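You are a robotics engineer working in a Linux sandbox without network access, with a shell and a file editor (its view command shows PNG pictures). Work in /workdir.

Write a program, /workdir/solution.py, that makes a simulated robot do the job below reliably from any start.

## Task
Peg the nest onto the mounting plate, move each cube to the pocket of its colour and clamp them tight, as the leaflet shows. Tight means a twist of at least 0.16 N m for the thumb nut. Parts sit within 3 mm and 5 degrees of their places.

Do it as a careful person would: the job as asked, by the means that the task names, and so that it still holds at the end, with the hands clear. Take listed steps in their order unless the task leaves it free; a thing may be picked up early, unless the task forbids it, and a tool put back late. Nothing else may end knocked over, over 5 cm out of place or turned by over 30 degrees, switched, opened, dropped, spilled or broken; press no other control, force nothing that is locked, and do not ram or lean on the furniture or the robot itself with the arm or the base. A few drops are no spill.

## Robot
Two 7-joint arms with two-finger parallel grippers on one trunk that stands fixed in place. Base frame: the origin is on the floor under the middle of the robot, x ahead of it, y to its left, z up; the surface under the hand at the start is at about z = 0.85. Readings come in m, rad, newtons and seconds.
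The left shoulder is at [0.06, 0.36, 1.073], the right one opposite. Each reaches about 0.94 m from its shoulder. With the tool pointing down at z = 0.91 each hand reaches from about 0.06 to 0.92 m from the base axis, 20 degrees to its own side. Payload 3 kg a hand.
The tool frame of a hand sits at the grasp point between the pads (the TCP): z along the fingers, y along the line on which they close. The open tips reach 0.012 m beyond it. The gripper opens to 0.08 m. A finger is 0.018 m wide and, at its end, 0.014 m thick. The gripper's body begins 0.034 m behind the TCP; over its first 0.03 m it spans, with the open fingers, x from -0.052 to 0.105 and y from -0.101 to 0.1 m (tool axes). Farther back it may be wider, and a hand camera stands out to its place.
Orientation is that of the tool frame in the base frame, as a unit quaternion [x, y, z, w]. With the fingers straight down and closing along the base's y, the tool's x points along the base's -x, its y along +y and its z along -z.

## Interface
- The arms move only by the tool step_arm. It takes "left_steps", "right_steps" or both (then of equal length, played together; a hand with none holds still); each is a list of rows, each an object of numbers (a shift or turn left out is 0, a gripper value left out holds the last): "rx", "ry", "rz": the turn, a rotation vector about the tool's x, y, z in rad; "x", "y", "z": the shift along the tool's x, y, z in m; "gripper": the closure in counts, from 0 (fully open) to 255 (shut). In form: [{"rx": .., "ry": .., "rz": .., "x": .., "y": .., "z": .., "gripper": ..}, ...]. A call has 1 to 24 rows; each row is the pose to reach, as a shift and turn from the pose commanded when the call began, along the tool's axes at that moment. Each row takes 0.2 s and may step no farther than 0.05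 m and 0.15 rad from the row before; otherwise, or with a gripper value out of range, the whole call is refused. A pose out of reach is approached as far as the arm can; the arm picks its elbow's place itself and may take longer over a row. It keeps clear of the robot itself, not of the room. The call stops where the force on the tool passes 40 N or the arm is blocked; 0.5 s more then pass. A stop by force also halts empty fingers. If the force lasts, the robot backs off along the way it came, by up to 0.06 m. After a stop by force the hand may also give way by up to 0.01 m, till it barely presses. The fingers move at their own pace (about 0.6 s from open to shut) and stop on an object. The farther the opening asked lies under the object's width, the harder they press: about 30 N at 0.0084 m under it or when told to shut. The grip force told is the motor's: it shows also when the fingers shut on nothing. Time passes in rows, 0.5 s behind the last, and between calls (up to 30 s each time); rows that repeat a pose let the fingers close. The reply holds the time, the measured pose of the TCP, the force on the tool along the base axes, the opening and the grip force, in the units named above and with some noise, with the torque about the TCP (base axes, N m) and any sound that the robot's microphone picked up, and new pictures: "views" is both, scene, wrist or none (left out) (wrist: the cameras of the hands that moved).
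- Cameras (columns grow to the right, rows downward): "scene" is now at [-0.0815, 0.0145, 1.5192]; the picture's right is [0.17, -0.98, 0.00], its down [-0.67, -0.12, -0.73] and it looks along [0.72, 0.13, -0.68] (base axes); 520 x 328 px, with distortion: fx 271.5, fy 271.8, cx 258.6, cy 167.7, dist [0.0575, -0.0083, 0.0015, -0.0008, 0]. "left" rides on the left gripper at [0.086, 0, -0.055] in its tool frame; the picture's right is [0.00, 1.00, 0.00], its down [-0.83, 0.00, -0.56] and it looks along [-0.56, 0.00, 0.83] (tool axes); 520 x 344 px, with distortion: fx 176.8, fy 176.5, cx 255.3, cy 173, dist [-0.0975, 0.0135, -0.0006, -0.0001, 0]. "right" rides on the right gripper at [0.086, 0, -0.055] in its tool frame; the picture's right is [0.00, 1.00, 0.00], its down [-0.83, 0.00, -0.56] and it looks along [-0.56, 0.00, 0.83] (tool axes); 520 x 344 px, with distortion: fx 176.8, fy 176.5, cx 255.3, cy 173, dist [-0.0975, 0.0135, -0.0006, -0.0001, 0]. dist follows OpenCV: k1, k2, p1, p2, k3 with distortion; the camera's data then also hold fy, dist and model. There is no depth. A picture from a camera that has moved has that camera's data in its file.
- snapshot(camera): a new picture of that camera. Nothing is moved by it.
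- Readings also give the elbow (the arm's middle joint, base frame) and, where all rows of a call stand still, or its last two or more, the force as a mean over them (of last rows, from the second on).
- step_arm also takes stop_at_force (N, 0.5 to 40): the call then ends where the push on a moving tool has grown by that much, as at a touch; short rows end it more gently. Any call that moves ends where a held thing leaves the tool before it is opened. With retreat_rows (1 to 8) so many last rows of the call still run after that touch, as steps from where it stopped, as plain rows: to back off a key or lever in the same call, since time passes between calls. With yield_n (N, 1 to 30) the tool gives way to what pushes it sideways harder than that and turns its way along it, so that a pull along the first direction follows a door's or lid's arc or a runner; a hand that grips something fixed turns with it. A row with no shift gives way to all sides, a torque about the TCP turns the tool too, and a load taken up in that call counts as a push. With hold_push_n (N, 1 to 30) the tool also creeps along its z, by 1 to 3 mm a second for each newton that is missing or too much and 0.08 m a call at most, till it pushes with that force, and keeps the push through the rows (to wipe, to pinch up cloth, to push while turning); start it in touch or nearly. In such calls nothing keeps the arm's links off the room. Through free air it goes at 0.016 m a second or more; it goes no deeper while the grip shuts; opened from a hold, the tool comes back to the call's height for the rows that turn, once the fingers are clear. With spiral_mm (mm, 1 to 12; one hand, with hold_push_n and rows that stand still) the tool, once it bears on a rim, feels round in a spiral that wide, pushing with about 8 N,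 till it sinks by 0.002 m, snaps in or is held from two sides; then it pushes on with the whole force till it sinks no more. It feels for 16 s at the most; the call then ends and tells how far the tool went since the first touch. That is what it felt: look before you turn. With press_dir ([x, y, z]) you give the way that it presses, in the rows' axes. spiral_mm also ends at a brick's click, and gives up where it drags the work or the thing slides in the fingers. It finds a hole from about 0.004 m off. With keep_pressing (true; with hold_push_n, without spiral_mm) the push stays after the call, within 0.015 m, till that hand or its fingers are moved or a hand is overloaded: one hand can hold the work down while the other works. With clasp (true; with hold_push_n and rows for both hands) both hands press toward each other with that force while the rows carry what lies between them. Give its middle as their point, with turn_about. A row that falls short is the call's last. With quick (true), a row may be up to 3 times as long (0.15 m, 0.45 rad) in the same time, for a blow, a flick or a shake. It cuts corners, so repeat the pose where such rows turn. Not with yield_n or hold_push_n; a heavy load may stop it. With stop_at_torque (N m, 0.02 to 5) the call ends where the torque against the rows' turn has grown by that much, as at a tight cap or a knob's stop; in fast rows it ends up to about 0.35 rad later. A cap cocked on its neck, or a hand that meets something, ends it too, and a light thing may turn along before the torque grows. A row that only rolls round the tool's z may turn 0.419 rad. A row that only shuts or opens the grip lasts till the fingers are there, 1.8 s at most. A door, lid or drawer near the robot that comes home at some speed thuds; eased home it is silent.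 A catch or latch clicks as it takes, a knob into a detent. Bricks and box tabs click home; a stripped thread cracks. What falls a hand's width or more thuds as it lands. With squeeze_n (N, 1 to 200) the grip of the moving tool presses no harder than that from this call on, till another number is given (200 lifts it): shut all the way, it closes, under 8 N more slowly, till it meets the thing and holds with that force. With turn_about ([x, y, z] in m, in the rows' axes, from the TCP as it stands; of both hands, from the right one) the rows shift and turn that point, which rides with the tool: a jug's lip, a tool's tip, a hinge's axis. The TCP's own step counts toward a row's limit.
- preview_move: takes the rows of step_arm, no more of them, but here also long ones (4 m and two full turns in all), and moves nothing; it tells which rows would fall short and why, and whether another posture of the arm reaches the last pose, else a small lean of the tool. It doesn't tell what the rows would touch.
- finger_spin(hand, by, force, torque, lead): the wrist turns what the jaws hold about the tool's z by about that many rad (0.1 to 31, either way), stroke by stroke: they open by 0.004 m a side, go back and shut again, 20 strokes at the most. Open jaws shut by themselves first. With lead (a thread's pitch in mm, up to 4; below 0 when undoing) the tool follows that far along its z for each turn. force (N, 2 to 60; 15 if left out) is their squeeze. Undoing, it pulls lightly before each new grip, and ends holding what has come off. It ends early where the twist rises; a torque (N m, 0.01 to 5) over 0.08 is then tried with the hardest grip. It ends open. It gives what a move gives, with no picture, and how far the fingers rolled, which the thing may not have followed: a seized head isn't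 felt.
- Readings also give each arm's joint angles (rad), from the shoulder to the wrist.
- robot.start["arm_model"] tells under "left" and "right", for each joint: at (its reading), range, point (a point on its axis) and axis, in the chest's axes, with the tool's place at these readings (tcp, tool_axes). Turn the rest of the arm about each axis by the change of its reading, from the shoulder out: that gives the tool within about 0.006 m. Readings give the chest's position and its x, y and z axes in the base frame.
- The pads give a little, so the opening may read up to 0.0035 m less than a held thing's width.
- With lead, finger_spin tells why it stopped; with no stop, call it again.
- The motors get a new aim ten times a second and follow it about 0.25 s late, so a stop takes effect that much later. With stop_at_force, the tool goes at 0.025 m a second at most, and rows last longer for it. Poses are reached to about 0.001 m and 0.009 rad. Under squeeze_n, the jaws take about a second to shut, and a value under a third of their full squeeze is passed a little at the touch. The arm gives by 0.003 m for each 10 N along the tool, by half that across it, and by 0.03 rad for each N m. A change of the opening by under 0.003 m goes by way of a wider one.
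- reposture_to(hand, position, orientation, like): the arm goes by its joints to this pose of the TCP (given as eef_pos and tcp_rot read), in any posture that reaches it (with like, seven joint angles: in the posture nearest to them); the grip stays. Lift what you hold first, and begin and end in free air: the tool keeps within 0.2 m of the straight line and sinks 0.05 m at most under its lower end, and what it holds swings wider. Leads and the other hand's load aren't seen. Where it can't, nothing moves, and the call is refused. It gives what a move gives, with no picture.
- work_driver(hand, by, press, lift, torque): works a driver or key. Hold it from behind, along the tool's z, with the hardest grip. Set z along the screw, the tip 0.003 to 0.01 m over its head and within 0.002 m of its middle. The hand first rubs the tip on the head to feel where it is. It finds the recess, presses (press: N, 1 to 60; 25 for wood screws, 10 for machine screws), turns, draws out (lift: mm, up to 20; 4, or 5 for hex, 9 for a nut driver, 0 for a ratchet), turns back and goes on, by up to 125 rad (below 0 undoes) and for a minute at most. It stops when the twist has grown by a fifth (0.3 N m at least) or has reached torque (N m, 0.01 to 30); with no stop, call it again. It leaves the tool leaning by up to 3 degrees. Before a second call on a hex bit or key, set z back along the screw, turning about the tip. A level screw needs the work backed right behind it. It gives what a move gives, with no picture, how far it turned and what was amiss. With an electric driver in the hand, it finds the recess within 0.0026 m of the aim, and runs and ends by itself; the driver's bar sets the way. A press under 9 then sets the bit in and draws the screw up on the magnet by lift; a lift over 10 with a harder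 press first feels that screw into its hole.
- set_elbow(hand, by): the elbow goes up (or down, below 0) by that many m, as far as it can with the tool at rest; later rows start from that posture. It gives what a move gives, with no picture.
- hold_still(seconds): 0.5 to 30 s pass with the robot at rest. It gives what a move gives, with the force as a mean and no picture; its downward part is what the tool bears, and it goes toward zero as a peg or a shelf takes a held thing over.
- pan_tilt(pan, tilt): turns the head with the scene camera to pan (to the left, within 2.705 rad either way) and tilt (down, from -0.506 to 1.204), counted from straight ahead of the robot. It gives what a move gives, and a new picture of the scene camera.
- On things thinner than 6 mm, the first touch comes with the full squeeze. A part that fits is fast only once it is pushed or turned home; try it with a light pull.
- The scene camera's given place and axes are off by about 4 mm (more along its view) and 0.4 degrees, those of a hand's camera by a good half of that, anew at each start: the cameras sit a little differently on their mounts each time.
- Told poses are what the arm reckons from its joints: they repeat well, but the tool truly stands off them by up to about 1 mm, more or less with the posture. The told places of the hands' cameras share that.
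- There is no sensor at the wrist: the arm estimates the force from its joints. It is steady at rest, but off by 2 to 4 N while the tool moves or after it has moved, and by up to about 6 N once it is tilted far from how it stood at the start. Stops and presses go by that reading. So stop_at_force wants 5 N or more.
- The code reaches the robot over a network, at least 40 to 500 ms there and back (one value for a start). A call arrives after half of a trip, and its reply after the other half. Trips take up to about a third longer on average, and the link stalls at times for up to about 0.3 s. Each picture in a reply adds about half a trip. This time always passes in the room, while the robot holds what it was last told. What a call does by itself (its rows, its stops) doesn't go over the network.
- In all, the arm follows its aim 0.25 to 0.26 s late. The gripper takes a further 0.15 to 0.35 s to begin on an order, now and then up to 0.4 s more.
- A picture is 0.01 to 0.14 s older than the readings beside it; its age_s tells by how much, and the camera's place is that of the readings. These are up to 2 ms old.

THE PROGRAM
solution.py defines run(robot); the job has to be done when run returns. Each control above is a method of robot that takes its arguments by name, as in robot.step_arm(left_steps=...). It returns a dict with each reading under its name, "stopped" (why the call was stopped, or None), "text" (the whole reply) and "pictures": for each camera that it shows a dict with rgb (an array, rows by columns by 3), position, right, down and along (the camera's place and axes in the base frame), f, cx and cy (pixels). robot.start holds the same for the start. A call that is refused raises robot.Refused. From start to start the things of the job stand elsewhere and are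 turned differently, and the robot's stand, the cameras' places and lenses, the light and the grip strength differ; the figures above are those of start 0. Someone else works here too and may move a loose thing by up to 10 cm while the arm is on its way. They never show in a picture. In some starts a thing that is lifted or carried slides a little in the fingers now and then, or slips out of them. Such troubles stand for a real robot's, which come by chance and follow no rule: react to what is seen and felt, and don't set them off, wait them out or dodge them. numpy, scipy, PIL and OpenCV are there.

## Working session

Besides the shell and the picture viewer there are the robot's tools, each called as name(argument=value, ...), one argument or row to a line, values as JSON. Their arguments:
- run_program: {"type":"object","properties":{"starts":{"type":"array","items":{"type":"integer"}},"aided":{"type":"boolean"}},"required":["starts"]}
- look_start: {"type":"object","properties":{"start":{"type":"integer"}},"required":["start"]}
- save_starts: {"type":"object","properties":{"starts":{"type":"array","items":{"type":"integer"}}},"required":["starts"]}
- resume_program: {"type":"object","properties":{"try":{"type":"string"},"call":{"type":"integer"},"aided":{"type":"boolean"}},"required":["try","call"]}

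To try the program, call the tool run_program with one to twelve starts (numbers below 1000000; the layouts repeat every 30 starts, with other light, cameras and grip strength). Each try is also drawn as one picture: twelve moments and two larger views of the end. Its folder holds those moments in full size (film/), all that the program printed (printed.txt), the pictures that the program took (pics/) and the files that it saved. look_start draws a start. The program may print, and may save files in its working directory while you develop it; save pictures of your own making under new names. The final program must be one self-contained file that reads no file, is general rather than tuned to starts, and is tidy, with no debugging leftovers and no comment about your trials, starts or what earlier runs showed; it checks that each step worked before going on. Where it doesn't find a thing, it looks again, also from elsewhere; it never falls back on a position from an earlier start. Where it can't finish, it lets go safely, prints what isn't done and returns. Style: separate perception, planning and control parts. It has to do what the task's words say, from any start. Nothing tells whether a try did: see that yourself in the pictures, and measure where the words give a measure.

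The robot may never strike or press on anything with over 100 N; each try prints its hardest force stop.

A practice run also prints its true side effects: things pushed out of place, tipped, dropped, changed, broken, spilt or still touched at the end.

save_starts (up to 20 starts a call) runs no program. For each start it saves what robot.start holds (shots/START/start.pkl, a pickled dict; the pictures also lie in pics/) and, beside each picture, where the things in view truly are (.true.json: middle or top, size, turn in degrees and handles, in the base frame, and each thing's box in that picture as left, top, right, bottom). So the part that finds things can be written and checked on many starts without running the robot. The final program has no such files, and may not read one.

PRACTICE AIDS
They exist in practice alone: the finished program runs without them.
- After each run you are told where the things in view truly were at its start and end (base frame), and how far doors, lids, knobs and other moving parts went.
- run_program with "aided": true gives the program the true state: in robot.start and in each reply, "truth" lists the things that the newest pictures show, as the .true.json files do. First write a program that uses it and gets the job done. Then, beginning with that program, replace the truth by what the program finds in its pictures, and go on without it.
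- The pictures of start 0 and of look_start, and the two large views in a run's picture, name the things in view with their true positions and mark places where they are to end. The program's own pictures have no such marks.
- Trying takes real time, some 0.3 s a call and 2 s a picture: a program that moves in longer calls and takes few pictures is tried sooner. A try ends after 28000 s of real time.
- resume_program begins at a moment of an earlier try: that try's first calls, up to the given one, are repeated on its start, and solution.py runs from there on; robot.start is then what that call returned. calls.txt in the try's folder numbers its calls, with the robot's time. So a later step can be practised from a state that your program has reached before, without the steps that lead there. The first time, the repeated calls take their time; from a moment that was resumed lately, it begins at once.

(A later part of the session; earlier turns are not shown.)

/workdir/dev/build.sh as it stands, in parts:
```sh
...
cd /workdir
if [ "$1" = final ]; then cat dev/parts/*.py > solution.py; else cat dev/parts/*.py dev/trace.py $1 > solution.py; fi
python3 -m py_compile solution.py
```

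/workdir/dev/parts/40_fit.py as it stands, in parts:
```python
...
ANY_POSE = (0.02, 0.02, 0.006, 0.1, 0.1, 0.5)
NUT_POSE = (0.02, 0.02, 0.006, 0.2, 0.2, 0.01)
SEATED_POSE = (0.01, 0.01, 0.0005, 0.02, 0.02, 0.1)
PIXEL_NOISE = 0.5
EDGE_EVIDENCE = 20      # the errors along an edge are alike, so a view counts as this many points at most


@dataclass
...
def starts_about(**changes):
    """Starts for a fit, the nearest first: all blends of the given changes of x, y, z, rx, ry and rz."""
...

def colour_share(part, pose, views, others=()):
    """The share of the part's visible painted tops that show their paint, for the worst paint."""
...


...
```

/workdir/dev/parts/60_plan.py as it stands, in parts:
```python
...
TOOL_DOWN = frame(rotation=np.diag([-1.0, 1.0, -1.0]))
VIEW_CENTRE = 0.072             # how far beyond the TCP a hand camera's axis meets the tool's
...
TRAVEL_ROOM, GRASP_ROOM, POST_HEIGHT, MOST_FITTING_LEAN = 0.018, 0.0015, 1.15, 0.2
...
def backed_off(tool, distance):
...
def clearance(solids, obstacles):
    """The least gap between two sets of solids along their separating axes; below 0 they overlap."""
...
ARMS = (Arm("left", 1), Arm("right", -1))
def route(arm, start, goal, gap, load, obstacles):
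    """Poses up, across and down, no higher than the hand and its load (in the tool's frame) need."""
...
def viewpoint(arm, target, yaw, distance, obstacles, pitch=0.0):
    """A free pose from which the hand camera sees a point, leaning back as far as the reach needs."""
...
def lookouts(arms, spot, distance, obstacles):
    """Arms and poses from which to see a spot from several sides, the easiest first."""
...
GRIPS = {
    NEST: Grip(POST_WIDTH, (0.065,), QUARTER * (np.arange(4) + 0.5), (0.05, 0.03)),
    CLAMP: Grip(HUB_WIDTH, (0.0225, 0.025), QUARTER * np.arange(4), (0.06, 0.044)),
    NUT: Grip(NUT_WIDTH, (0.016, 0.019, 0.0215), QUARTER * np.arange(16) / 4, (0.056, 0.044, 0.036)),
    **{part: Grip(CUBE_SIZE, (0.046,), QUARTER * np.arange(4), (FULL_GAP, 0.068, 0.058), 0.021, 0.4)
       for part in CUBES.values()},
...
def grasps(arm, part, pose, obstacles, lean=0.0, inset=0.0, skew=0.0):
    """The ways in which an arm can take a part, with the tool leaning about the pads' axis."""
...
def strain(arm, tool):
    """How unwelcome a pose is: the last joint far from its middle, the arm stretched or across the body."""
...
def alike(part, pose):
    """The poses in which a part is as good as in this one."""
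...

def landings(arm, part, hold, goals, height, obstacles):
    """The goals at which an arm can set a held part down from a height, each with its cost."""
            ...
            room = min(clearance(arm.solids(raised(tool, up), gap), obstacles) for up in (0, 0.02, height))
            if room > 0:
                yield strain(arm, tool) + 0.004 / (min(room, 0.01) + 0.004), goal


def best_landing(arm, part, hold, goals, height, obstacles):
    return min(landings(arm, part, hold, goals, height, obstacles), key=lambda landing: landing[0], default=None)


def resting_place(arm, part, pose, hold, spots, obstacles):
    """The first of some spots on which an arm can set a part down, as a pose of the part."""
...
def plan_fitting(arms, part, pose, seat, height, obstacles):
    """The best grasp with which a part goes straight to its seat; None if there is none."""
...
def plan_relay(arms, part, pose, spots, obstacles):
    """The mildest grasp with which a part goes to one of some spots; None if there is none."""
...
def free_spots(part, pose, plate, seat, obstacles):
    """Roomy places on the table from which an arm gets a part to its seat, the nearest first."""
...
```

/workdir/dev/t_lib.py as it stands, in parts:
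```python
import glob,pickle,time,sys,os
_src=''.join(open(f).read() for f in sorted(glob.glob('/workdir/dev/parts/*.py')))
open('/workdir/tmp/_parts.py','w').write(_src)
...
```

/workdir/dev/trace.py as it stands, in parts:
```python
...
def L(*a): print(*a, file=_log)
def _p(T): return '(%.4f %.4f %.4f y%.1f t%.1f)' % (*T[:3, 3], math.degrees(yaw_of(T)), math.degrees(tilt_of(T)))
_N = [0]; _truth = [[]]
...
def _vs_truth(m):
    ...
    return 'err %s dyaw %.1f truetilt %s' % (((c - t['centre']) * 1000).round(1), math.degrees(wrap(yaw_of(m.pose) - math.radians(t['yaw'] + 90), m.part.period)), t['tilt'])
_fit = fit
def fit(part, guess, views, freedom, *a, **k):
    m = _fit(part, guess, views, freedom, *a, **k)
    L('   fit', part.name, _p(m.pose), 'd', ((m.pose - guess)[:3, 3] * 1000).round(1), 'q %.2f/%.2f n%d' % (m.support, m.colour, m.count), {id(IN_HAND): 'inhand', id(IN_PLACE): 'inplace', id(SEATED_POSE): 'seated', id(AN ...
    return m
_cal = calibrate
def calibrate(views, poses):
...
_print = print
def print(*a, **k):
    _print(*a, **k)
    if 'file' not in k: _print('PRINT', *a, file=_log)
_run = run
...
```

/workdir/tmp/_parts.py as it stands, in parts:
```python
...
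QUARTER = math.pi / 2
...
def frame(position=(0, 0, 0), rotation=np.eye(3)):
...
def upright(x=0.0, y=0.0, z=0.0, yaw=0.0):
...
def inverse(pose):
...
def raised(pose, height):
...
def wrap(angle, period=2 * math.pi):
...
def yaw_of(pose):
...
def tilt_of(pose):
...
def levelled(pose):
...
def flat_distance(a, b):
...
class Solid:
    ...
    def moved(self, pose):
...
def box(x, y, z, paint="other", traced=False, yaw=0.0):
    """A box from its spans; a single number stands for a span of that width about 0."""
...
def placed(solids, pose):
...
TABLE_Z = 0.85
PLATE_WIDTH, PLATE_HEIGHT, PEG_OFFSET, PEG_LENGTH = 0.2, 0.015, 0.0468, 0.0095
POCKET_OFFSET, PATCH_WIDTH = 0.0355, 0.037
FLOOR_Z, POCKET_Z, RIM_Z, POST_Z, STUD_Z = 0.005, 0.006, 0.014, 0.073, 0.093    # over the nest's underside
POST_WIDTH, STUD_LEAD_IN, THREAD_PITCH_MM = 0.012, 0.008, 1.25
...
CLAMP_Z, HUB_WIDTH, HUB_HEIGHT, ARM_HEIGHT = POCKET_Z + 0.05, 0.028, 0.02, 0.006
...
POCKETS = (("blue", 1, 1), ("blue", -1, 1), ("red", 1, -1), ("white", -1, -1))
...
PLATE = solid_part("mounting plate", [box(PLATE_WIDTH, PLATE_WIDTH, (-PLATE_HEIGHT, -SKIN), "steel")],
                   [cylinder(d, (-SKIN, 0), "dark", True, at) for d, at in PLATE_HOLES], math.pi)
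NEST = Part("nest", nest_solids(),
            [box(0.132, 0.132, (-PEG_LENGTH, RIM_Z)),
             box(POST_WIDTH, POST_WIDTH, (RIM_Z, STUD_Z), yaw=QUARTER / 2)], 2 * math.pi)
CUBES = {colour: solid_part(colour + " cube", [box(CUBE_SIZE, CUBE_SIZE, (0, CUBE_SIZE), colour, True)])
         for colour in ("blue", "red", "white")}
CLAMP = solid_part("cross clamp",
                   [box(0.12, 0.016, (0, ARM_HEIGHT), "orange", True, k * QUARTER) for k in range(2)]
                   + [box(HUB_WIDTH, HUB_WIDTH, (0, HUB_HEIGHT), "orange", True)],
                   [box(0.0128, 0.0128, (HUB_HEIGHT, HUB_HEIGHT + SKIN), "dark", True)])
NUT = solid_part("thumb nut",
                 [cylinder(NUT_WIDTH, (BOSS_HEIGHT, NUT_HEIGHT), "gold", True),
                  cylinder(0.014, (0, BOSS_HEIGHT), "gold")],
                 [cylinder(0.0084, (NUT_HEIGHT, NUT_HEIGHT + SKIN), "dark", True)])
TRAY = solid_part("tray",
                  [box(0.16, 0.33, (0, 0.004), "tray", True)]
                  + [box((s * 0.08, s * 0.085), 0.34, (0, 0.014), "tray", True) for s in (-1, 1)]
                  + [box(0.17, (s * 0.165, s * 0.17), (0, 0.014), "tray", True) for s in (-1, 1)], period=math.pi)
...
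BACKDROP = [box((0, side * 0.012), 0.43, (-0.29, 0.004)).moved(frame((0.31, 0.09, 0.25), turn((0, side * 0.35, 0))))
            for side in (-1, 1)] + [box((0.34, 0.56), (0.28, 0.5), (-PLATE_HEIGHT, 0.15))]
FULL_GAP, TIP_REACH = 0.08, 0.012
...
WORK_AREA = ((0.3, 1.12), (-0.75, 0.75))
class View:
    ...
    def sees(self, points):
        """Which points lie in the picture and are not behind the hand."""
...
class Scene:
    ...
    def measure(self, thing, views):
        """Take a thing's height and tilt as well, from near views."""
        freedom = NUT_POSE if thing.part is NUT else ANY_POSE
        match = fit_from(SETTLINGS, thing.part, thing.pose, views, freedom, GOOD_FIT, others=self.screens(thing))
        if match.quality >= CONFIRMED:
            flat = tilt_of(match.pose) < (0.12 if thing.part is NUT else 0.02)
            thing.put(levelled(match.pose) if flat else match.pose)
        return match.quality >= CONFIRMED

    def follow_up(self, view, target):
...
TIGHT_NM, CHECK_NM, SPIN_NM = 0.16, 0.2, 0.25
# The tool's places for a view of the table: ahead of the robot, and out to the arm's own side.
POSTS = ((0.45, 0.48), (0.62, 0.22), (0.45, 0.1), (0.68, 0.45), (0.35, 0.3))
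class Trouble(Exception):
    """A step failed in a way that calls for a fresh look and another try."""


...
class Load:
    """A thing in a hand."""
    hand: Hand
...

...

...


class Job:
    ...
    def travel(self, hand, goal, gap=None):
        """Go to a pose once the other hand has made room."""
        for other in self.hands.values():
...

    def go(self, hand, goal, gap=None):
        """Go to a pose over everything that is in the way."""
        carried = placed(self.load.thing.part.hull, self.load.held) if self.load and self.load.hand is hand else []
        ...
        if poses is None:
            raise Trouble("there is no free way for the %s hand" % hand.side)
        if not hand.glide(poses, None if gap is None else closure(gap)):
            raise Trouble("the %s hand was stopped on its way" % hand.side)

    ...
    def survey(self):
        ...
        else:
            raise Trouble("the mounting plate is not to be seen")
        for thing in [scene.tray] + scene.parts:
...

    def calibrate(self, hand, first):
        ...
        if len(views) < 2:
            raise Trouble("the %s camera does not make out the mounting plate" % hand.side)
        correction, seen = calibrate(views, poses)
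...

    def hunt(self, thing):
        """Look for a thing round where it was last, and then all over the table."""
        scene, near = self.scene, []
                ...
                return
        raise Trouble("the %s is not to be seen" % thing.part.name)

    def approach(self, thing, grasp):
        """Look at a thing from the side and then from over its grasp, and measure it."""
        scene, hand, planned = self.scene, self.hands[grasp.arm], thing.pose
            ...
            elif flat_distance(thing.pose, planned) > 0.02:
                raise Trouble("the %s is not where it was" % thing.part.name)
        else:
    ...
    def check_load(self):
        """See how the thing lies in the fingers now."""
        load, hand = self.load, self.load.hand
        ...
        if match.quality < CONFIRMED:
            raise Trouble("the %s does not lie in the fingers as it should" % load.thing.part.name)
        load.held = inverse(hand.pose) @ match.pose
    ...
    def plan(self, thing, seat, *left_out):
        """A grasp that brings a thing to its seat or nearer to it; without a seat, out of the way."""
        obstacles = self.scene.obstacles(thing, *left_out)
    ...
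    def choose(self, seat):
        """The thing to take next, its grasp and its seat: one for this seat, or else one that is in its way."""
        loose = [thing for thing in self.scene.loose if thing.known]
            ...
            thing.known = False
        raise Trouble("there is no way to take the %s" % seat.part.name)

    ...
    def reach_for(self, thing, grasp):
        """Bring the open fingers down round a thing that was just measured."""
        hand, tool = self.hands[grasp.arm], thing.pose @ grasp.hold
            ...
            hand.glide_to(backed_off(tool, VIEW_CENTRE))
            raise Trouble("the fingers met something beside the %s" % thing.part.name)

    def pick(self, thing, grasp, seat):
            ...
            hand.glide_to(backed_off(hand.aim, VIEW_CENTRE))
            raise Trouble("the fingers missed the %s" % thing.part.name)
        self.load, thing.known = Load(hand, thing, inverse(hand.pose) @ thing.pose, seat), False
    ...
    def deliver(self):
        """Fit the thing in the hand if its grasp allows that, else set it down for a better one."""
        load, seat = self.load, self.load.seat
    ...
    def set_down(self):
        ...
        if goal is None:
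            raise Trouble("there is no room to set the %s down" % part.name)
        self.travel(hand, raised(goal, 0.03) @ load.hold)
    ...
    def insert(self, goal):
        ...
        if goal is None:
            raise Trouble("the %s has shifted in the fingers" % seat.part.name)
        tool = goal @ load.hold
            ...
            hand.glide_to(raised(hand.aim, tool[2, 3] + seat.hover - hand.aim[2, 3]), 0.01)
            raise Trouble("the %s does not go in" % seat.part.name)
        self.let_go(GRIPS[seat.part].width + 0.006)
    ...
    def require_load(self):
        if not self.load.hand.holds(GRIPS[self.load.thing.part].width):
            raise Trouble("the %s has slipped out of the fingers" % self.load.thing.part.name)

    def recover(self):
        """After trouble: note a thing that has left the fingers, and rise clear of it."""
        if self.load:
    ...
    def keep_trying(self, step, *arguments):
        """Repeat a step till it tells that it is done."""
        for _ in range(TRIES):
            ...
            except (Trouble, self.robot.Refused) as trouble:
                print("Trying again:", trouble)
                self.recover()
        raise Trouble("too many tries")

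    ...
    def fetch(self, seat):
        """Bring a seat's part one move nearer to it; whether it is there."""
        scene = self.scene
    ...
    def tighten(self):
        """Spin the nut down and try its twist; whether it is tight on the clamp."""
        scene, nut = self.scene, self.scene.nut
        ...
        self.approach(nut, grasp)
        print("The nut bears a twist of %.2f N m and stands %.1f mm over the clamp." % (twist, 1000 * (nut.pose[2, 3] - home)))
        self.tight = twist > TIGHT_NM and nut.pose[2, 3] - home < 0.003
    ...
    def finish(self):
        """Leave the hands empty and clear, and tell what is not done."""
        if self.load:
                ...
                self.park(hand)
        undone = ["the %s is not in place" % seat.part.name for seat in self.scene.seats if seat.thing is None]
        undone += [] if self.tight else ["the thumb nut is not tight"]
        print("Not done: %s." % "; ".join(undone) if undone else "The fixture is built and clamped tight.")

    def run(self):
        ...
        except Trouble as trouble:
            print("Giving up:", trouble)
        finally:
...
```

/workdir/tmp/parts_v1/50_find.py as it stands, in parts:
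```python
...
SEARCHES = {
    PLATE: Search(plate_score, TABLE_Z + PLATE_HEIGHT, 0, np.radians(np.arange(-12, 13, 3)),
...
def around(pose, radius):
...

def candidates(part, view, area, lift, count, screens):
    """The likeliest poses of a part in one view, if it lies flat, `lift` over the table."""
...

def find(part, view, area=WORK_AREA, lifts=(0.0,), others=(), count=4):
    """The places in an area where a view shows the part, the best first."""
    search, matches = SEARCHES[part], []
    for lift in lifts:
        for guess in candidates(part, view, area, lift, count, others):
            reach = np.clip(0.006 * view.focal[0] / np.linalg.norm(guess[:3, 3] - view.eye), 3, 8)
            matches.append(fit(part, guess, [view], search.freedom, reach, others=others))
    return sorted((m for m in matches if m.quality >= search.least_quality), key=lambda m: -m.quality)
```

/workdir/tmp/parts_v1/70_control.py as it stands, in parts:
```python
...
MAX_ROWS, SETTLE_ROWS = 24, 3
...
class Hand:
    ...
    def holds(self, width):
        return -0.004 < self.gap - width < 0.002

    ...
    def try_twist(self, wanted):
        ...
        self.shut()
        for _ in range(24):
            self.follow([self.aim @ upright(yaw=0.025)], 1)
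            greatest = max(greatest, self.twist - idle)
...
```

```bash
cd /workdir && python3 - <<'EOF'
def sub(f, a, b, n=1):
    p='dev/parts/'+f; s=open(p).read(); assert s.count(a)>=1, (f,a); 
    if n==1: assert s.count(a)==1,(f,a,s.count(a))
    open(p,'w').write(s.replace(a,b))
sub('60_plan.py','''def landings(arm, part, hold, goals, height, obstacles):''','''def landings(arm, part, hold, goals, height, obstacles, least_room=0.0):''')
sub('60_plan.py','''            if room > 0:
                yield strain(arm, tool) + 0.004 / (min(room, 0.01) + 0.004), goal


def best_landing(arm, part, hold, goals, height, obstacles):
    return min(landings(arm, part, hold, goals, height, obstacles), key=lambda landing: landing[0], default=None)
''','''            if room > least_room:
                yield strain(arm, tool) + 0.004 / (np.clip(room, 0, 0.01) + 0.004), goal


def best_landing(arm, part, hold, goals, height, obstacles):
    """The best goal for a part that is in the fingers already and may just brush by; None if there is none."""
    options = landings(arm, part, hold, goals, height, obstacles, -0.002)
    return min(options, key=lambda landing: landing[0], default=(None, None))[1]
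''')
sub('70_control.py','''        return -0.004 < self.gap - width < 0.002''','''        return self.gap > width - 0.004''')
sub('70_control.py','''        for _ in range(24):
            self.follow([self.aim @ upright(yaw=0.025)], 1)''','''        for _ in range(40):
            self.follow([self.aim @ upright(yaw=0.006)], 1)''')
# find
sub('50_find.py','''def find(part, view, area=WORK_AREA, lifts=(0.0,), others=(), count=4):
    """The places in an area where a view shows the part, the best first."""
    search, matches = SEARCHES[part], []
    for lift in lifts:
        for guess in candidates(part, view, area, lift, count, others):
            reach = np.clip(0.006 * view.focal[0] / np.linalg.norm(guess[:3, 3] - view.eye), 3, 8)
            matches.append(fit(part, guess, [view], search.freedom, reach, others=others))
    return sorted((m for m in matches if m.quality >= search.least_quality), key=lambda m: -m.quality)
''','''def find(part, view, area=WORK_AREA, lift=0.0, others=(), askew=False):
    """The places in an area where a view shows the part, which lies flat unless it may be `askew`."""
    search, matches = SEARCHES[part], []
    for guess in candidates(part, view, area, lift, others):
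        reach = np.clip(0.006 * view.focal[0] / np.linalg.norm(guess[:3, 3] - view.eye), 3, 8)
        match = fit(part, guess, [view], search.freedom, reach, others=others)
        if askew and match.quality < search.least_quality and match.colour > 0.7:
            match = fit_from(TILTS, part, guess, [view], free_pose(part), GOOD_FIT, reach=reach, others=others)
        matches += [match] if match.quality >= search.least_quality else []
    return matches
''')
sub('50_find.py','''def candidates(part, view, area, lift, count, screens):''','''def candidates(part, view, area, lift, screens, count=4):''')
sub('40_fit.py','''NUT_POSE = (0.02, 0.02, 0.006, 0.2, 0.2, 0.01)
SEATED_POSE = (0.01, 0.01, 0.0005, 0.02, 0.02, 0.1)
''','''NUT_POSE = (0.02, 0.02, 0.006, 0.2, 0.2, 0.01)
SEATED_POSE = (0.01, 0.01, 0.0005, 0.02, 0.02, 0.1)
IN_HAND = (0.003, 0.0007, 0.004, 0.01, 0.1, 0.015)
IN_PLACE = (0.001, 0.001, 0.0003, 0.002, 0.002, 0.015)
CONFIRMED, GOOD_FIT = 0.45, 0.7
''')
sub('40_fit.py','''def colour_share(''','''TILTS = starts_about(rx=(-0.25, 0.25), ry=(-0.25, 0.25))
SETTLINGS = starts_about(z=(-0.005, 0.005), rx=(-0.25, 0.25), ry=(-0.25, 0.25))
SLIDES = starts_about(x=(-0.005, 0.005), z=(0.005, 0.01, 0.015), ry=(-0.2, 0.2))


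def free_pose(part):
    return NUT_POSE if part is NUT else ANY_POSE


def colour_share(''')
EOF
cat > dev/parts/75_scene.py <<'EOF'
# --------------------------------------------------------------------------
# What is known about the table
# --------------------------------------------------------------------------

# The levels over the table on which a dropped thing may lie, and the room that work on the fixture takes.
FIXTURE_LIFTS = PLATE_HEIGHT + np.array([0, POCKET_Z, RIM_Z, CLAMP_Z, CLAMP_Z + HUB_HEIGHT, STUD_Z - STUD_LEAD_IN])
FIXTURE_ROOM = [box(0.165, 0.165, (0, 0.2))]


@dataclass(eq=False)
class Thing:
    part: Part
    pose: np.ndarray = None     # where it is, or else where it was last
    known: bool = False
    seated: bool = False
    not_at: list = field(default_factory=list)  # places where a near look did not bear it out

    def put(self, pose):
        self.pose, self.known = pose, True

    def lose(self):
        self.known = False
        self.not_at.append(self.pose)


@dataclass(eq=False)
class Seat:
    """Where a part goes."""
    part: Part
    base: Thing
    place: np.ndarray   # in the base's frame
    depth: float        # how far the part goes down between other parts
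    thing: Thing = None

    @property
    def pose(self):
        return levelled(self.base.pose) @ self.place

    @property
    def hover(self):
        """The height from which the part is lined up."""
        return self.depth + 0.04

    def takes(self, thing):
        """Whether a thing sits here as it should."""
        if thing.part is not self.part or not thing.known:
            return False
        error = inverse(self.pose) @ thing.pose
        on_thread = thing.part is NUT
        lowest = HUB_HEIGHT - self.place[2, 3] if on_thread else 0.0
        return (np.linalg.norm(error[:2, 3]) < 0.003 and lowest - 0.004 < error[2, 3] < 0.004
                and tilt_of(error) < (0.14 if on_thread else 0.07)
                and (on_thread or abs(wrap(yaw_of(error), self.part.period)) < 0.08))


class Scene:
    """The places of all things, kept up to date from views."""

    def __init__(self):
        self.plate, self.tray, self.nest, self.clamp, self.nut = map(Thing, (PLATE, TRAY, NEST, CLAMP, NUT))
        self.cubes = [Thing(CUBES[colour]) for colour, _, _ in POCKETS]
        self.parts = [self.nest, *self.cubes, self.clamp, self.nut]
        self.things = [self.plate, self.tray] + self.parts
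        self.seats = [Seat(NEST, self.plate, upright(), PEG_LENGTH)]
        self.seats += [Seat(CUBES[colour], self.nest, upright(i * POCKET_OFFSET, j * POCKET_OFFSET, POCKET_Z),
                            RIM_Z - POCKET_Z) for colour, i, j in POCKETS]
        self.seats += [Seat(CLAMP, self.nest, upright(z=CLAMP_Z, yaw=QUARTER / 2), STUD_Z - CLAMP_Z),
                       Seat(NUT, self.clamp, upright(z=STUD_Z - STUD_LEAD_IN - CLAMP_Z), STUD_LEAD_IN)]

    @property
    def loose(self):
        return [thing for thing in self.parts if not thing.seated]

    def _known(self, left_out):
        return [thing for thing in self.things if thing.known and thing not in left_out]

    def obstacles(self, *left_out):
        backdrop = placed(BACKDROP, self.plate.pose) if self.plate.known else []
        return backdrop + [s for t in self._known(left_out) for s in placed(t.part.hull, t.pose)]

    def screens(self, thing):
        """What may hide a thing from a camera."""
        return self.obstacles(thing, self.plate, self.tray, self.nest)

    def strays(self):
        """Loose things that lie on the fixture, the highest first."""
        room = placed(FIXTURE_ROOM, self.plate.pose)
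        things = [t for t in self.loose if t.known and clearance(placed(t.part.hull, t.pose), room) < 0]
        return sorted(things, key=lambda thing: -thing.pose[2, 3])

    def search(self, thing, view, area=WORK_AREA):
        """Look for a thing that lies flat in an area of the table."""
        return self._adopt(thing, find(thing.part, view, area, others=self.screens(thing)))

    def search_widely(self, thing, view):
        """Look for a thing that may have dropped, on the table and on the fixture."""
        levels = [(WORK_AREA, 0.0)] + [(around(self.plate.pose, 0.16), lift) for lift in FIXTURE_LIFTS]
        return self._adopt(thing, [match for area, lift in levels
                                   for match in find(thing.part, view, area, lift, self.screens(thing), True)])

    def _adopt(self, thing, matches):
        """Take the best match for the thing; places that others of its kind take do not count."""
        taken = [other.pose for other in self._known([thing]) if other.part is thing.part]
        matches = [match for match in matches
                   if all(np.linalg.norm((match.pose - pose)[:3, 3]) > 0.035 for pose in taken)
                   and all(flat_distance(match.pose, pose) > 0.012 for pose in thing.not_at)]
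        if matches:
            thing.put(max(matches, key=lambda match: match.quality).pose)
        return bool(matches)

    def confirm(self, thing, view):
        """Whether a view shows a thing about where it was; its pose is refined."""
        match = fit(thing.part, thing.pose, [view], SEARCHES[thing.part].freedom, 6.0, others=self.screens(thing))
        if match.quality >= CONFIRMED:
            thing.put(match.pose)
        return match.quality >= CONFIRMED

    def measure(self, thing, views):
        """Take a thing's height and tilt as well, from near views."""
        match = fit_from(SETTLINGS, thing.part, thing.pose, views, free_pose(thing.part), GOOD_FIT,
                         others=self.screens(thing))
        if match.quality >= CONFIRMED:
            flat = tilt_of(match.pose) < (0.12 if thing.part is NUT else 0.03)
            thing.put(levelled(match.pose) if flat else match.pose)
        return match.quality >= CONFIRMED

    def follow_up(self, view):
        """Keep track of loose things near a camera, which someone may have moved."""
        for thing in self.loose:
            if (thing.known and np.linalg.norm(thing.pose[:3, 3] - view.eye) < 0.35
                    and view.sees(thing.pose[None, :3, 3]).all() and not self.confirm(thing, view)):
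                self.search(thing, view, around(thing.pose, 0.18))

    def line_up(self, base, view, screens):
        """Refine the pose of what a part is about to go onto, by as much as a view shows of it."""
        if base is not self.plate:
            match = fit(base.part, base.pose, [view], IN_PLACE, 4.0, others=self.screens(base) + screens)
            if match.quality >= CONFIRMED:
                base.put(match.pose)

    def fill(self, seat):
        """Whether a seat has its part; such a part is placed better by the seat than by a picture."""
        for thing in self.loose:
            if seat.thing is None and seat.takes(thing):
                seat.thing, thing.seated = thing, True
                if thing.part is not NUT:
                    thing.put(seat.pose)
        return seat.thing is not None


EOF
cat > dev/parts/80_job.py <<'EOF'
# --------------------------------------------------------------------------
# The job
# --------------------------------------------------------------------------

TRIES = 20
TIGHT_NM, CHECK_NM, SPIN_NM = 0.16, 0.2, 0.25
# The tool's places for a view of the table: ahead of the robot, and out to the arm's own side.
POSTS = ((0.45, 0.48), (0.62, 0.22), (0.45, 0.1), (0.68, 0.45), (0.35, 0.3))


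class Trouble(Exception):
    """A step failed in a way that calls for a fresh look and another try."""


@dataclass
class Load:
    """A thing in a hand."""
    hand: Hand
    thing: Thing
    held: np.ndarray    # its pose in the tool's frame
    seat: Seat          # None if it is only to be moved aside
    tries: int = 0

    @property
    def pose(self):
        return self.hand.pose @ self.held

    @property
    def hold(self):
        return inverse(self.held)


class Job:
    def __init__(self, robot):
        self.robot, self.scene = robot, Scene()
        self.hands = {arm: Hand(robot, arm) for arm in ARMS}
        self.load = None
        self.tight = False

    # Moving about

    def travel(self, hand, goal, gap=None):
        """Go to a pose once the other hand has made room."""
        for other in self.hands.values():
            if other is not hand and flat_distance(other.pose, other.arm.post(*POSTS[0])) > 0.05:
                self.park(other)
        self.go(hand, goal, gap)

    def go(self, hand, goal, gap=None):
        """Go to a pose over everything that is in the way."""
        carried = placed(self.load.thing.part.hull, self.load.held) if self.load and self.load.hand is hand else []
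        poses = route(hand.arm, hand.aim, goal, max(hand.gap, gap or 0), carried, self.scene.obstacles())
        if poses is None:
            raise Trouble("there is no free way for the %s hand" % hand.side)
        if not hand.glide(poses, None if gap is None else closure(gap)):
            raise Trouble("the %s hand was stopped on its way" % hand.side)

    def park(self, hand):
        self.go(hand, hand.arm.post(*POSTS[0]))

    # Looking

    def view_from(self, arm, tool, gap=FULL_GAP):
        self.travel(self.hands[arm], tool, gap)
        return self.hands[arm].look()

    def survey(self):
        """Find the plate and whatever else shows from above."""
        scene, views = self.scene, []
        for post in POSTS:
            views = [self.view_from(arm, arm.post(*post)) for arm in ARMS] + views
            if len(views) > 2 and any(scene.search(scene.plate, view) for view in views):
                break
        else:
            raise Trouble("the mounting plate is not to be seen")
        for thing in [scene.tray] + scene.parts:
            side = 1 if thing in scene.cubes else 0
            any(scene.search(thing, view) for view in views[side::2] + views[1 - side::2])
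        return True

    def calibrate(self, arm):
        """Set a hand's camera right by views of the plate; the first hand also places the plate."""
        plate, hand, views, poses = self.scene.plate, self.hands[arm], [], []
        for yaw, pitch in ((-1.2, 0), (0, 0), (0, 0.3), (1.0, 0), (2.3, 0)):
            tool = viewpoint(arm, plate.pose[:3, 3], -arm.sign * yaw, 0.19, self.scene.obstacles(), pitch)
            if tool is not None:
                view = self.view_from(arm, tool)
                if matches := find(PLATE, view, around(plate.pose, 0.12), others=self.scene.screens(plate)):
                    views.append(view)
                    poses.append(max(matches, key=lambda match: match.quality).pose)
        if len(views) < 2:
            raise Trouble("the %s camera does not make out the mounting plate" % hand.side)
        correction, seen = calibrate(views, poses)
        if not any(other.correction.any() for other in self.hands.values()):
            plate.put(seen)
        hand.adjust(correction, plate.pose[:3, 3] - seen[:3, 3])
        return True

    def hunt(self, thing):
        """Look for a thing round where it was last, and then all over the table."""
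        scene, near = self.scene, []
        if thing.pose is not None:
            near = lookouts(ARMS, upright(*thing.pose[:2, 3], TABLE_Z), 0.3, scene.obstacles())[:3]
        for arm, tool in near + [(arm, arm.post(*post)) for post in POSTS for arm in ARMS]:
            if scene.search_widely(thing, self.view_from(arm, tool)):
                return
        thing.not_at.clear()
        raise Trouble("the %s is not to be seen" % thing.part.name)

    def approach(self, thing, grasp):
        """Look at a thing from the side and then from over its grasp, and measure it."""
        scene, planned, views = self.scene, thing.pose, []
        hover = backed_off(planned @ grasp.hold, VIEW_CENTRE)
        aside = [tool for _, tool in lookouts([grasp.arm], planned, 0.2, scene.obstacles())
                 if 0.8 < abs(wrap(yaw_of(tool @ TOOL_DOWN) - yaw_of(hover @ TOOL_DOWN))) < 2.2]
        for tool in aside[:1] + [hover]:
            view = self.view_from(grasp.arm, tool, grasp.opening)
            views.append(view)
            scene.follow_up(view)
            if flat_distance(thing.pose, planned) > 0.02:
                raise Trouble("the %s is not where it was" % thing.part.name)
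        if not (scene.measure(thing, views) and scene.confirm(replace(thing), view) or scene.measure(thing, [view])):
            thing.lose()
            raise Trouble("the %s is not where it was" % thing.part.name)

    def check_load(self):
        """See how the thing lies in the fingers now."""
        load, hand = self.load, self.load.hand
        view = hand.look()
        match = fit_from(SLIDES, load.thing.part, load.pose, [view], IN_HAND, GOOD_FIT, reach=6.0,
                         axes=hand.pose[:3, :3], lit=False)
        if match.quality < CONFIRMED:
            raise Trouble("the %s does not lie in the fingers as it should" % load.thing.part.name)
        load.held = inverse(hand.pose) @ match.pose
        return view

    # Choosing

    def plan(self, thing, seat, arms=ARMS, without=None):
        """A grasp that brings a thing to its seat or nearer to it; without a seat, out of the way."""
        obstacles = self.scene.obstacles(thing, without)
        grasp = plan_fitting(arms, thing.part, thing.pose, seat.pose, seat.hover, obstacles) if seat else None
        return grasp or plan_relay(arms, thing.part, thing.pose, self.spots(thing, seat, obstacles), obstacles)

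    def spots(self, thing, seat, obstacles):
        plate = self.scene.plate.pose
        return free_spots(thing.part, thing.pose, plate, seat.pose if seat else plate, obstacles)

    def choose(self, seat):
        """The thing to take next, its grasp and its seat: one for this seat, or else one that is in its way."""
        loose, strays = [thing for thing in self.scene.loose if thing.known], self.scene.strays()
        for stray in strays:
            if stray.part is not seat.part and (grasp := self.plan(stray, None)):
                return stray, grasp, None
        things = [t for t in strays if t.part is seat.part] or [t for t in loose if t.part is seat.part]
        options = [(thing, grasp, seat) for thing in things if (grasp := self.plan(thing, seat))]
        if options:
            return min(options, key=lambda option: option[1].cost)
        for thing, other in itertools.product(things, loose):
            if (other is not thing and flat_distance(thing.pose, other.pose) < 0.25
                    and self.plan(thing, seat, without=other) and (grasp := self.plan(other, None))):
                return other, grasp, None
        for thing in things:
            thing.known = False
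        raise Trouble("there is no way to take the %s" % seat.part.name)

    # Handling

    def reach_for(self, thing, grasp):
        """Bring the open fingers down round a thing that was just measured."""
        hand, tool = self.hands[grasp.arm], thing.pose @ grasp.hold
        self.travel(hand, backed_off(tool, VIEW_CENTRE), grasp.opening)
        if hand.glide_to(backed_off(tool, 0.045)) and hand.feel(tool, settle=SETTLE_ROWS):
            return
        if np.linalg.norm((hand.pose - tool)[:3, 3]) > 0.004:
            hand.glide_to(backed_off(tool, VIEW_CENTRE))
            raise Trouble("the fingers met something beside the %s" % thing.part.name)
        hand.glide_to(raised(hand.aim, 0.002))

    def pick(self, thing, grasp, seat):
        hand, width = self.hands[grasp.arm], GRIPS[thing.part].width
        self.reach_for(thing, grasp)
        hand.shut()
        if not hand.holds(width) or hand.gap > width * (1 + abs(grasp.skew)) + 0.002:
            hand.open(grasp.opening)
            hand.glide_to(backed_off(hand.aim, VIEW_CENTRE))
            raise Trouble("the fingers missed the %s" % thing.part.name)
        self.load = Load(hand, thing, inverse(hand.pose) @ thing.pose @ upright(yaw=grasp.skew), seat)
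        thing.known, thing.not_at = False, []

    def let_go(self, gap):
        load, self.load = self.load, None
        load.thing.put(levelled(load.pose))
        load.hand.open(gap)
        load.hand.glide_to(raised(load.hand.aim, VIEW_CENTRE))

    def deliver(self):
        """Fit the thing in the hand if its grasp allows that, else set it down for a better one."""
        load, seat = self.load, self.load.seat
        load.tries += 1
        landing = self.landing(alike(seat.part, seat.pose)) if seat and load.tries <= 2 else None
        if landing is not None:
            self.insert(landing)
        else:
            self.set_down()

    def landing(self, goals):
        load = self.load
        if load.hold[2, 2] > -math.cos(MOST_FITTING_LEAN):
            return None
        return best_landing(load.hand.arm, load.thing.part, load.hold, goals, load.seat.hover, self.scene.obstacles())

    def set_down(self):
        load, hand, part = self.load, self.load.hand, self.load.thing.part
        obstacles = self.scene.obstacles()
        spots = self.spots(load.thing, load.seat, obstacles)
        goal = resting_place(hand.arm, part, load.pose, load.hold, spots, obstacles)
        if goal is None:
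            raise Trouble("there is no room to set the %s down" % part.name)
        self.travel(hand, raised(goal, 0.03) @ load.hold)
        with contextlib.suppress(Trouble):
            self.check_load()
        if hand.feel(raised(goal, 0.008) @ load.hold):
            hand.feel(raised(goal, -0.006) @ load.hold, 0.0015)
        self.require_load()
        self.let_go(GRIPS[part].openings[0])

    def insert(self, goal):
        load, hand, seat = self.load, self.load.hand, self.load.seat
        place = inverse(seat.pose) @ goal
        self.travel(hand, raised(goal, seat.hover) @ load.hold)
        view = self.check_load()
        self.scene.line_up(seat.base, view, placed(seat.part.solids, load.pose))
        goal = self.landing([seat.pose @ place])
        if goal is None:
            raise Trouble("the %s has shifted in the fingers" % seat.part.name)
        tool = goal @ load.hold
        if hand.glide_to(raised(tool, seat.depth + 0.005), 0.012):
            hand.feel(raised(tool, -0.003), 0.0015)
        self.require_load()
        if hand.pose[2, 3] - tool[2, 3] > 0.004:
            hand.feel_for_hole()
            self.require_load()
        if hand.pose[2, 3] - tool[2, 3] > 0.004:
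            hand.glide_to(raised(hand.aim, tool[2, 3] + seat.hover - hand.aim[2, 3]), 0.01)
            raise Trouble("the %s does not go in" % seat.part.name)
        self.let_go(GRIPS[seat.part].width + 0.006)
        match = fit(seat.part, goal, [hand.look()], SEATED_POSE, others=self.scene.screens(load.thing))
        load.thing.pose, load.thing.known = match.pose, match.quality >= CONFIRMED

    def require_load(self):
        if not self.load.hand.holds(GRIPS[self.load.thing.part].width):
            raise Trouble("the %s has slipped out of the fingers" % self.load.thing.part.name)

    def recover(self):
        """After trouble: note a thing that has left the fingers, and rise clear of it."""
        if self.load:
            hand, thing = self.load.hand, self.load.thing
            hand.wait()
            if not hand.holds(GRIPS[thing.part].width):
                thing.pose, self.load = self.load.pose, None
                hand.glide_to(raised(hand.aim, 0.06))

    def keep_trying(self, step, *arguments):
        """Repeat a step till it tells that it is done."""
        for _ in range(TRIES):
            try:
                if step(*arguments):
                    return
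            except (Trouble, self.robot.Refused) as trouble:
                print("Trying again:", trouble)
                self.recover()
        raise Trouble("too many tries")

    # The steps

    def fetch(self, seat):
        """Bring a seat's part one move nearer to it; whether it is there."""
        scene = self.scene
        if self.load is None:
            for thing in scene.loose:
                if not thing.known and thing.part is seat.part:
                    self.hunt(thing)
            thing, grasp, goal = self.choose(seat)
            self.approach(thing, grasp)
            if scene.fill(seat):
                return True
            grasp = self.plan(thing, goal, [grasp.arm])
            if grasp is None:
                return False
            self.pick(thing, grasp, goal)
        self.deliver()
        return scene.fill(seat)

    def tighten(self):
        """Spin the nut down and try its twist; whether it is tight on the clamp."""
        scene, nut = self.scene, self.scene.nut
        nut.put(levelled(nut.pose))
        grasp = min((grasp for arm in ARMS for grasp in grasps(arm, NUT, nut.pose, scene.obstacles(nut))),
                    key=lambda grasp: grasp.cost)
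        hand = self.hands[grasp.arm]
        self.approach(nut, grasp)
        nut.put(levelled(nut.pose))
        self.reach_for(nut, grasp)
        start = hand.aim
        any(hand.spin(SPIN_NM) for _ in range(5))
        hand.glide_to(frame(hand.aim[:3, 3], start[:3, :3]))
        twist = hand.try_twist(CHECK_NM)
        hand.open(grasp.opening)
        hand.glide_to(raised(hand.aim, VIEW_CENTRE))
        home = scene.clamp.pose[2, 3] + HUB_HEIGHT
        nut.put(raised(nut.pose, home - nut.pose[2, 3]))
        self.approach(nut, grasp)
        print("The nut bears a twist of %.2f N m and stands %.1f mm over the clamp." % (twist, 1000 * (nut.pose[2, 3] - home)))
        self.tight = twist > TIGHT_NM and nut.pose[2, 3] - home < 0.003
        return self.tight

    def finish(self):
        """Leave the hands empty and clear, and tell what is not done."""
        if self.load:
            with contextlib.suppress(Trouble):
                self.set_down()
        if self.load:
            self.load.hand.feel(raised(self.load.hand.aim, TABLE_Z - self.load.pose[2, 3]))
            self.let_go(GRIPS[self.load.thing.part].openings[0])
        for hand in self.hands.values():
            with contextlib.suppress(Trouble):
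                self.park(hand)
        undone = ["the %s is not in place" % seat.part.name for seat in self.scene.seats if seat.thing is None]
        undone += [] if self.tight else ["the thumb nut is not tight"]
        print("Not done: %s." % "; ".join(undone) if undone else "The fixture is built and clamped tight.")

    def run(self):
        try:
            self.keep_trying(self.survey)
            for arm in reversed(ARMS):
                self.keep_trying(self.calibrate, arm)
            for seat in self.scene.seats:
                self.keep_trying(self.fetch, seat)
            self.keep_trying(self.tighten)
        except Trouble as trouble:
            print("Giving up:", trouble)
        finally:
            self.finish()


def run(robot):
    Job(robot).run()
EOF
python3 - <<'EOF'
def sub(f, a, b, n=1):
    p='/workdir/dev/'+f; s=open(p).read(); assert s.count(a)==1,(f,a,s.count(a))
    open(p,'w').write(s.replace(a,b))
# measure: the last view must bear the result out
sub('parts/80_job.py','''        if not (scene.measure(thing, views) and scene.confirm(replace(thing), view) or scene.measure(thing, [view])):''',
'''        if not (scene.measure(thing, views) or scene.measure(thing, views[-1:])):''')
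sub('parts/75_scene.py','''        """Take a thing's height and tilt as well, from near views."""
        match = fit_from(SETTLINGS, thing.part, thing.pose, views, free_pose(thing.part), GOOD_FIT,
                         others=self.screens(thing))
        if match.quality >= CONFIRMED:
            flat = tilt_of(match.pose) < (0.12 if thing.part is NUT else 0.03)
            thing.put(levelled(match.pose) if flat else match.pose)
        return match.quality >= CONFIRMED
''','''        """Take a thing's height and tilt as well, from near views; the last of them must still show it."""
        part, screens = thing.part, self.screens(thing)
        match = fit_from(SETTLINGS, part, thing.pose, views, free_pose(part), GOOD_FIT, others=screens)
        last = fit(part, match.pose, views[-1:], IN_PLACE, 2.0, others=screens)
        if min(match.quality, last.quality) < CONFIRMED:
            return False
        flat = tilt_of(match.pose) < (0.12 if part is NUT else 0.03)
        thing.put(levelled(match.pose) if flat else match.pose)
        return True
''')
sub('trace.py','''_fit = fit
def fit(part, guess, views, freedom, *a, **k):
    m = _fit(part, guess, views, freedom, *a, **k)
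    L('   fit', part.name, _p(m.pose), 'd', ((m.pose - guess)[:3, 3] * 1000).round(1), 'q %.2f/%.2f n%d' % (m.support, m.colour, m.count), {id(IN_HAND): 'inhand', id(IN_PLACE): 'inplace', id(SEATED_POSE): 'seated', id(ANY_POSE): 'any', id(NUT_POSE): 'any'}.get(id(freedom), ''), 'v%d' % len(views), _vs_truth(m))
    return m
''','''_fit, _fit_from, _find, _quiet = fit, fit_from, find, [0]
def _show(m, guess, views, freedom, tag=''):
    if not _quiet[0]: L('   fit', m.part.name, _p(m.pose), 'd', ((m.pose - guess)[:3, 3] * 1000).round(1), 'q %.2f/%.2f n%d' % (m.support, m.colour, m.count), {id(IN_HAND): 'inhand', id(IN_PLACE): 'inplace', id(SEATED_POSE): 'seated', id(ANY_POSE): 'any', id(NUT_POSE): 'any'}.get(id(freedom), ''), tag, 'v%d' % len(views), _vs_truth(m))
def fit(part, guess, views, freedom, *a, **k):
    m = _fit(part, guess, views, freedom, *a, **k); _show(m, guess, views, freedom); return m
def fit_from(starts, part, guess, views, freedom, *a, **k):
    _quiet[0] += 1; m = _fit_from(starts, part, guess, views, freedom, *a, **k); _quiet[0] -= 1
    _show(m, guess, views, freedom, 'multi'); return m
def find(part, view, *a, **k):
    _quiet[0] += 1; ms = _find(part, view, *a, **k); _quiet[0] -= 1
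    for m in ms: _show(m, m.pose, [view], None, 'found')
    if not ms: L('   nofind', part.name)
    return ms
_pick = Job.pick
def _pk2(self, thing, grasp, seat):
    L('PICK', thing.part.name, _p(thing.pose), grasp.arm.side, 'lean %.2f skew %.2f open %.3f cost %.1f' % (tilt_of(grasp.hold @ TOOL_DOWN), grasp.skew, grasp.opening, grasp.cost), grasp.hold[:3, 3]); return _pick(self, thing, grasp, seat)
Job.pick = _pk2
_lg = Job.let_go
def _lg2(self, gap):
    l = self.load
    L('LETGO', l.thing.part.name, _p(l.pose), 'vs seat', ((l.pose - l.seat.pose)[:3, 3] * 1000).round(1) if l.seat else None); return _lg(self, gap)
Job.let_go = _lg2
''')
sub('trace.py',"""    if 'file' not in k: _print('PRINT', *a, file=_log)""","""    if 'file' not in k: _print('PRINT #%d' % _N[0], *a, file=_log)""")
sub('trace.py',"""    _print(*a, **k)
""","""    if 'file' in k or not a[0].startswith('Trying'): _print(*a, **k)
""")
EOF
sh dev/build.sh && python3 dev/t_plan.py 12 14 16 17 20 23 26 15 5 22 4
```

```text
12 3s ne:l1.3 bl:r1.5 bl:r12.9[14,0,s0.0,o80>0.76,-0.26] bl:r1.6 re:r1.4 wh:r14.6[37,0,s0.0,o80>0.76,-0.44] wh:r1.4 cl:l1.6 nu:l1.7
14 2s ne:l1.4 bl:r11.4[0,0,s0.0,o80>0.62,-0.13] bl:l1.8 bl:r14.5[37,0,s0.0,o80>0.80,-0.31] bl:r1.8 re:r2.0 wh:r1.4 cl:l1.3 nu:l1.8
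16 2s ne:l1.3 bl:r1.4 bl:r15.5[43,0,s0.0,o80>0.76,-0.26] bl:r1.5 re:r1.4 wh:r1.4 cl:l1.6 nu:l1.3
17 3s ne:r2.0 bl:r1.4 bl:r12.8[14,0,s-0.2,o80>0.78,-0.34] bl:r1.5 re:r1.4 wh:r12.1[14,0,s0.0,o80>0.78,-0.43] wh:r1.4 cl:l1.8 nu:l1.6
20 2s ne:l1.8 bl:r1.7 bl:r18.4[43,10,s0.0,o80>0.76,-0.37] bl:r1.8 re:r1.5 wh:r1.8 cl:l1.3 nu:l1.0
23 4s ne:l1.2 bl:r12.5[23,0,s0.0,o80>0.78,-0.44] bl:r1.4 bl:r28.1[50,11,s0.2,o68>0.72,-0.23] bl:r1.5 re:r1.4 wh:r2.2 cl:l1.5 nu:l2.9
26 3s ne:l1.3 bl:r10.7[0,0,s0.0,o80>0.54,-0.20] bl:l2.1 bl:r20.9[50,10,s0.0,o80>0.63,-0.14] bl:r1.9 re:r1.8 wh:r1.7 cl:l1.3 nu:l1.0
15 1s ne:l1.7 bl:r10.9[0,0,s0.0,o80>0.66,-0.08] bl:l1.6 bl:r12.5[23,0,s0.0,o80>0.78,-0.26] bl:r1.8 re:r2.7 wh:r1.7 cl:l1.3 nu:l2.3
5 2s ne:l1.0 bl:r1.7 bl:r2.5 re:r1.6 wh:r12.6[23,0,s0.0,o80>0.76,-0.19] wh:r1.7 cl:l1.3 nu:l2.6
22 2s ne:l1.5 bl:r15.1[23,0,s0.0,o80>0.78,-0.31] bl:r1.4 bl:r11.9[14,0,s0.0,o80>0.78,-0.40] bl:r1.5 re:r1.4 wh:r1.4 cl:l1.8 nu:l2.5
4 1s ne:l1.2 bl:r1.7 bl:r1.8 re:r1.6 wh:r2.1 cl:l1.3 nu:l6.6
```

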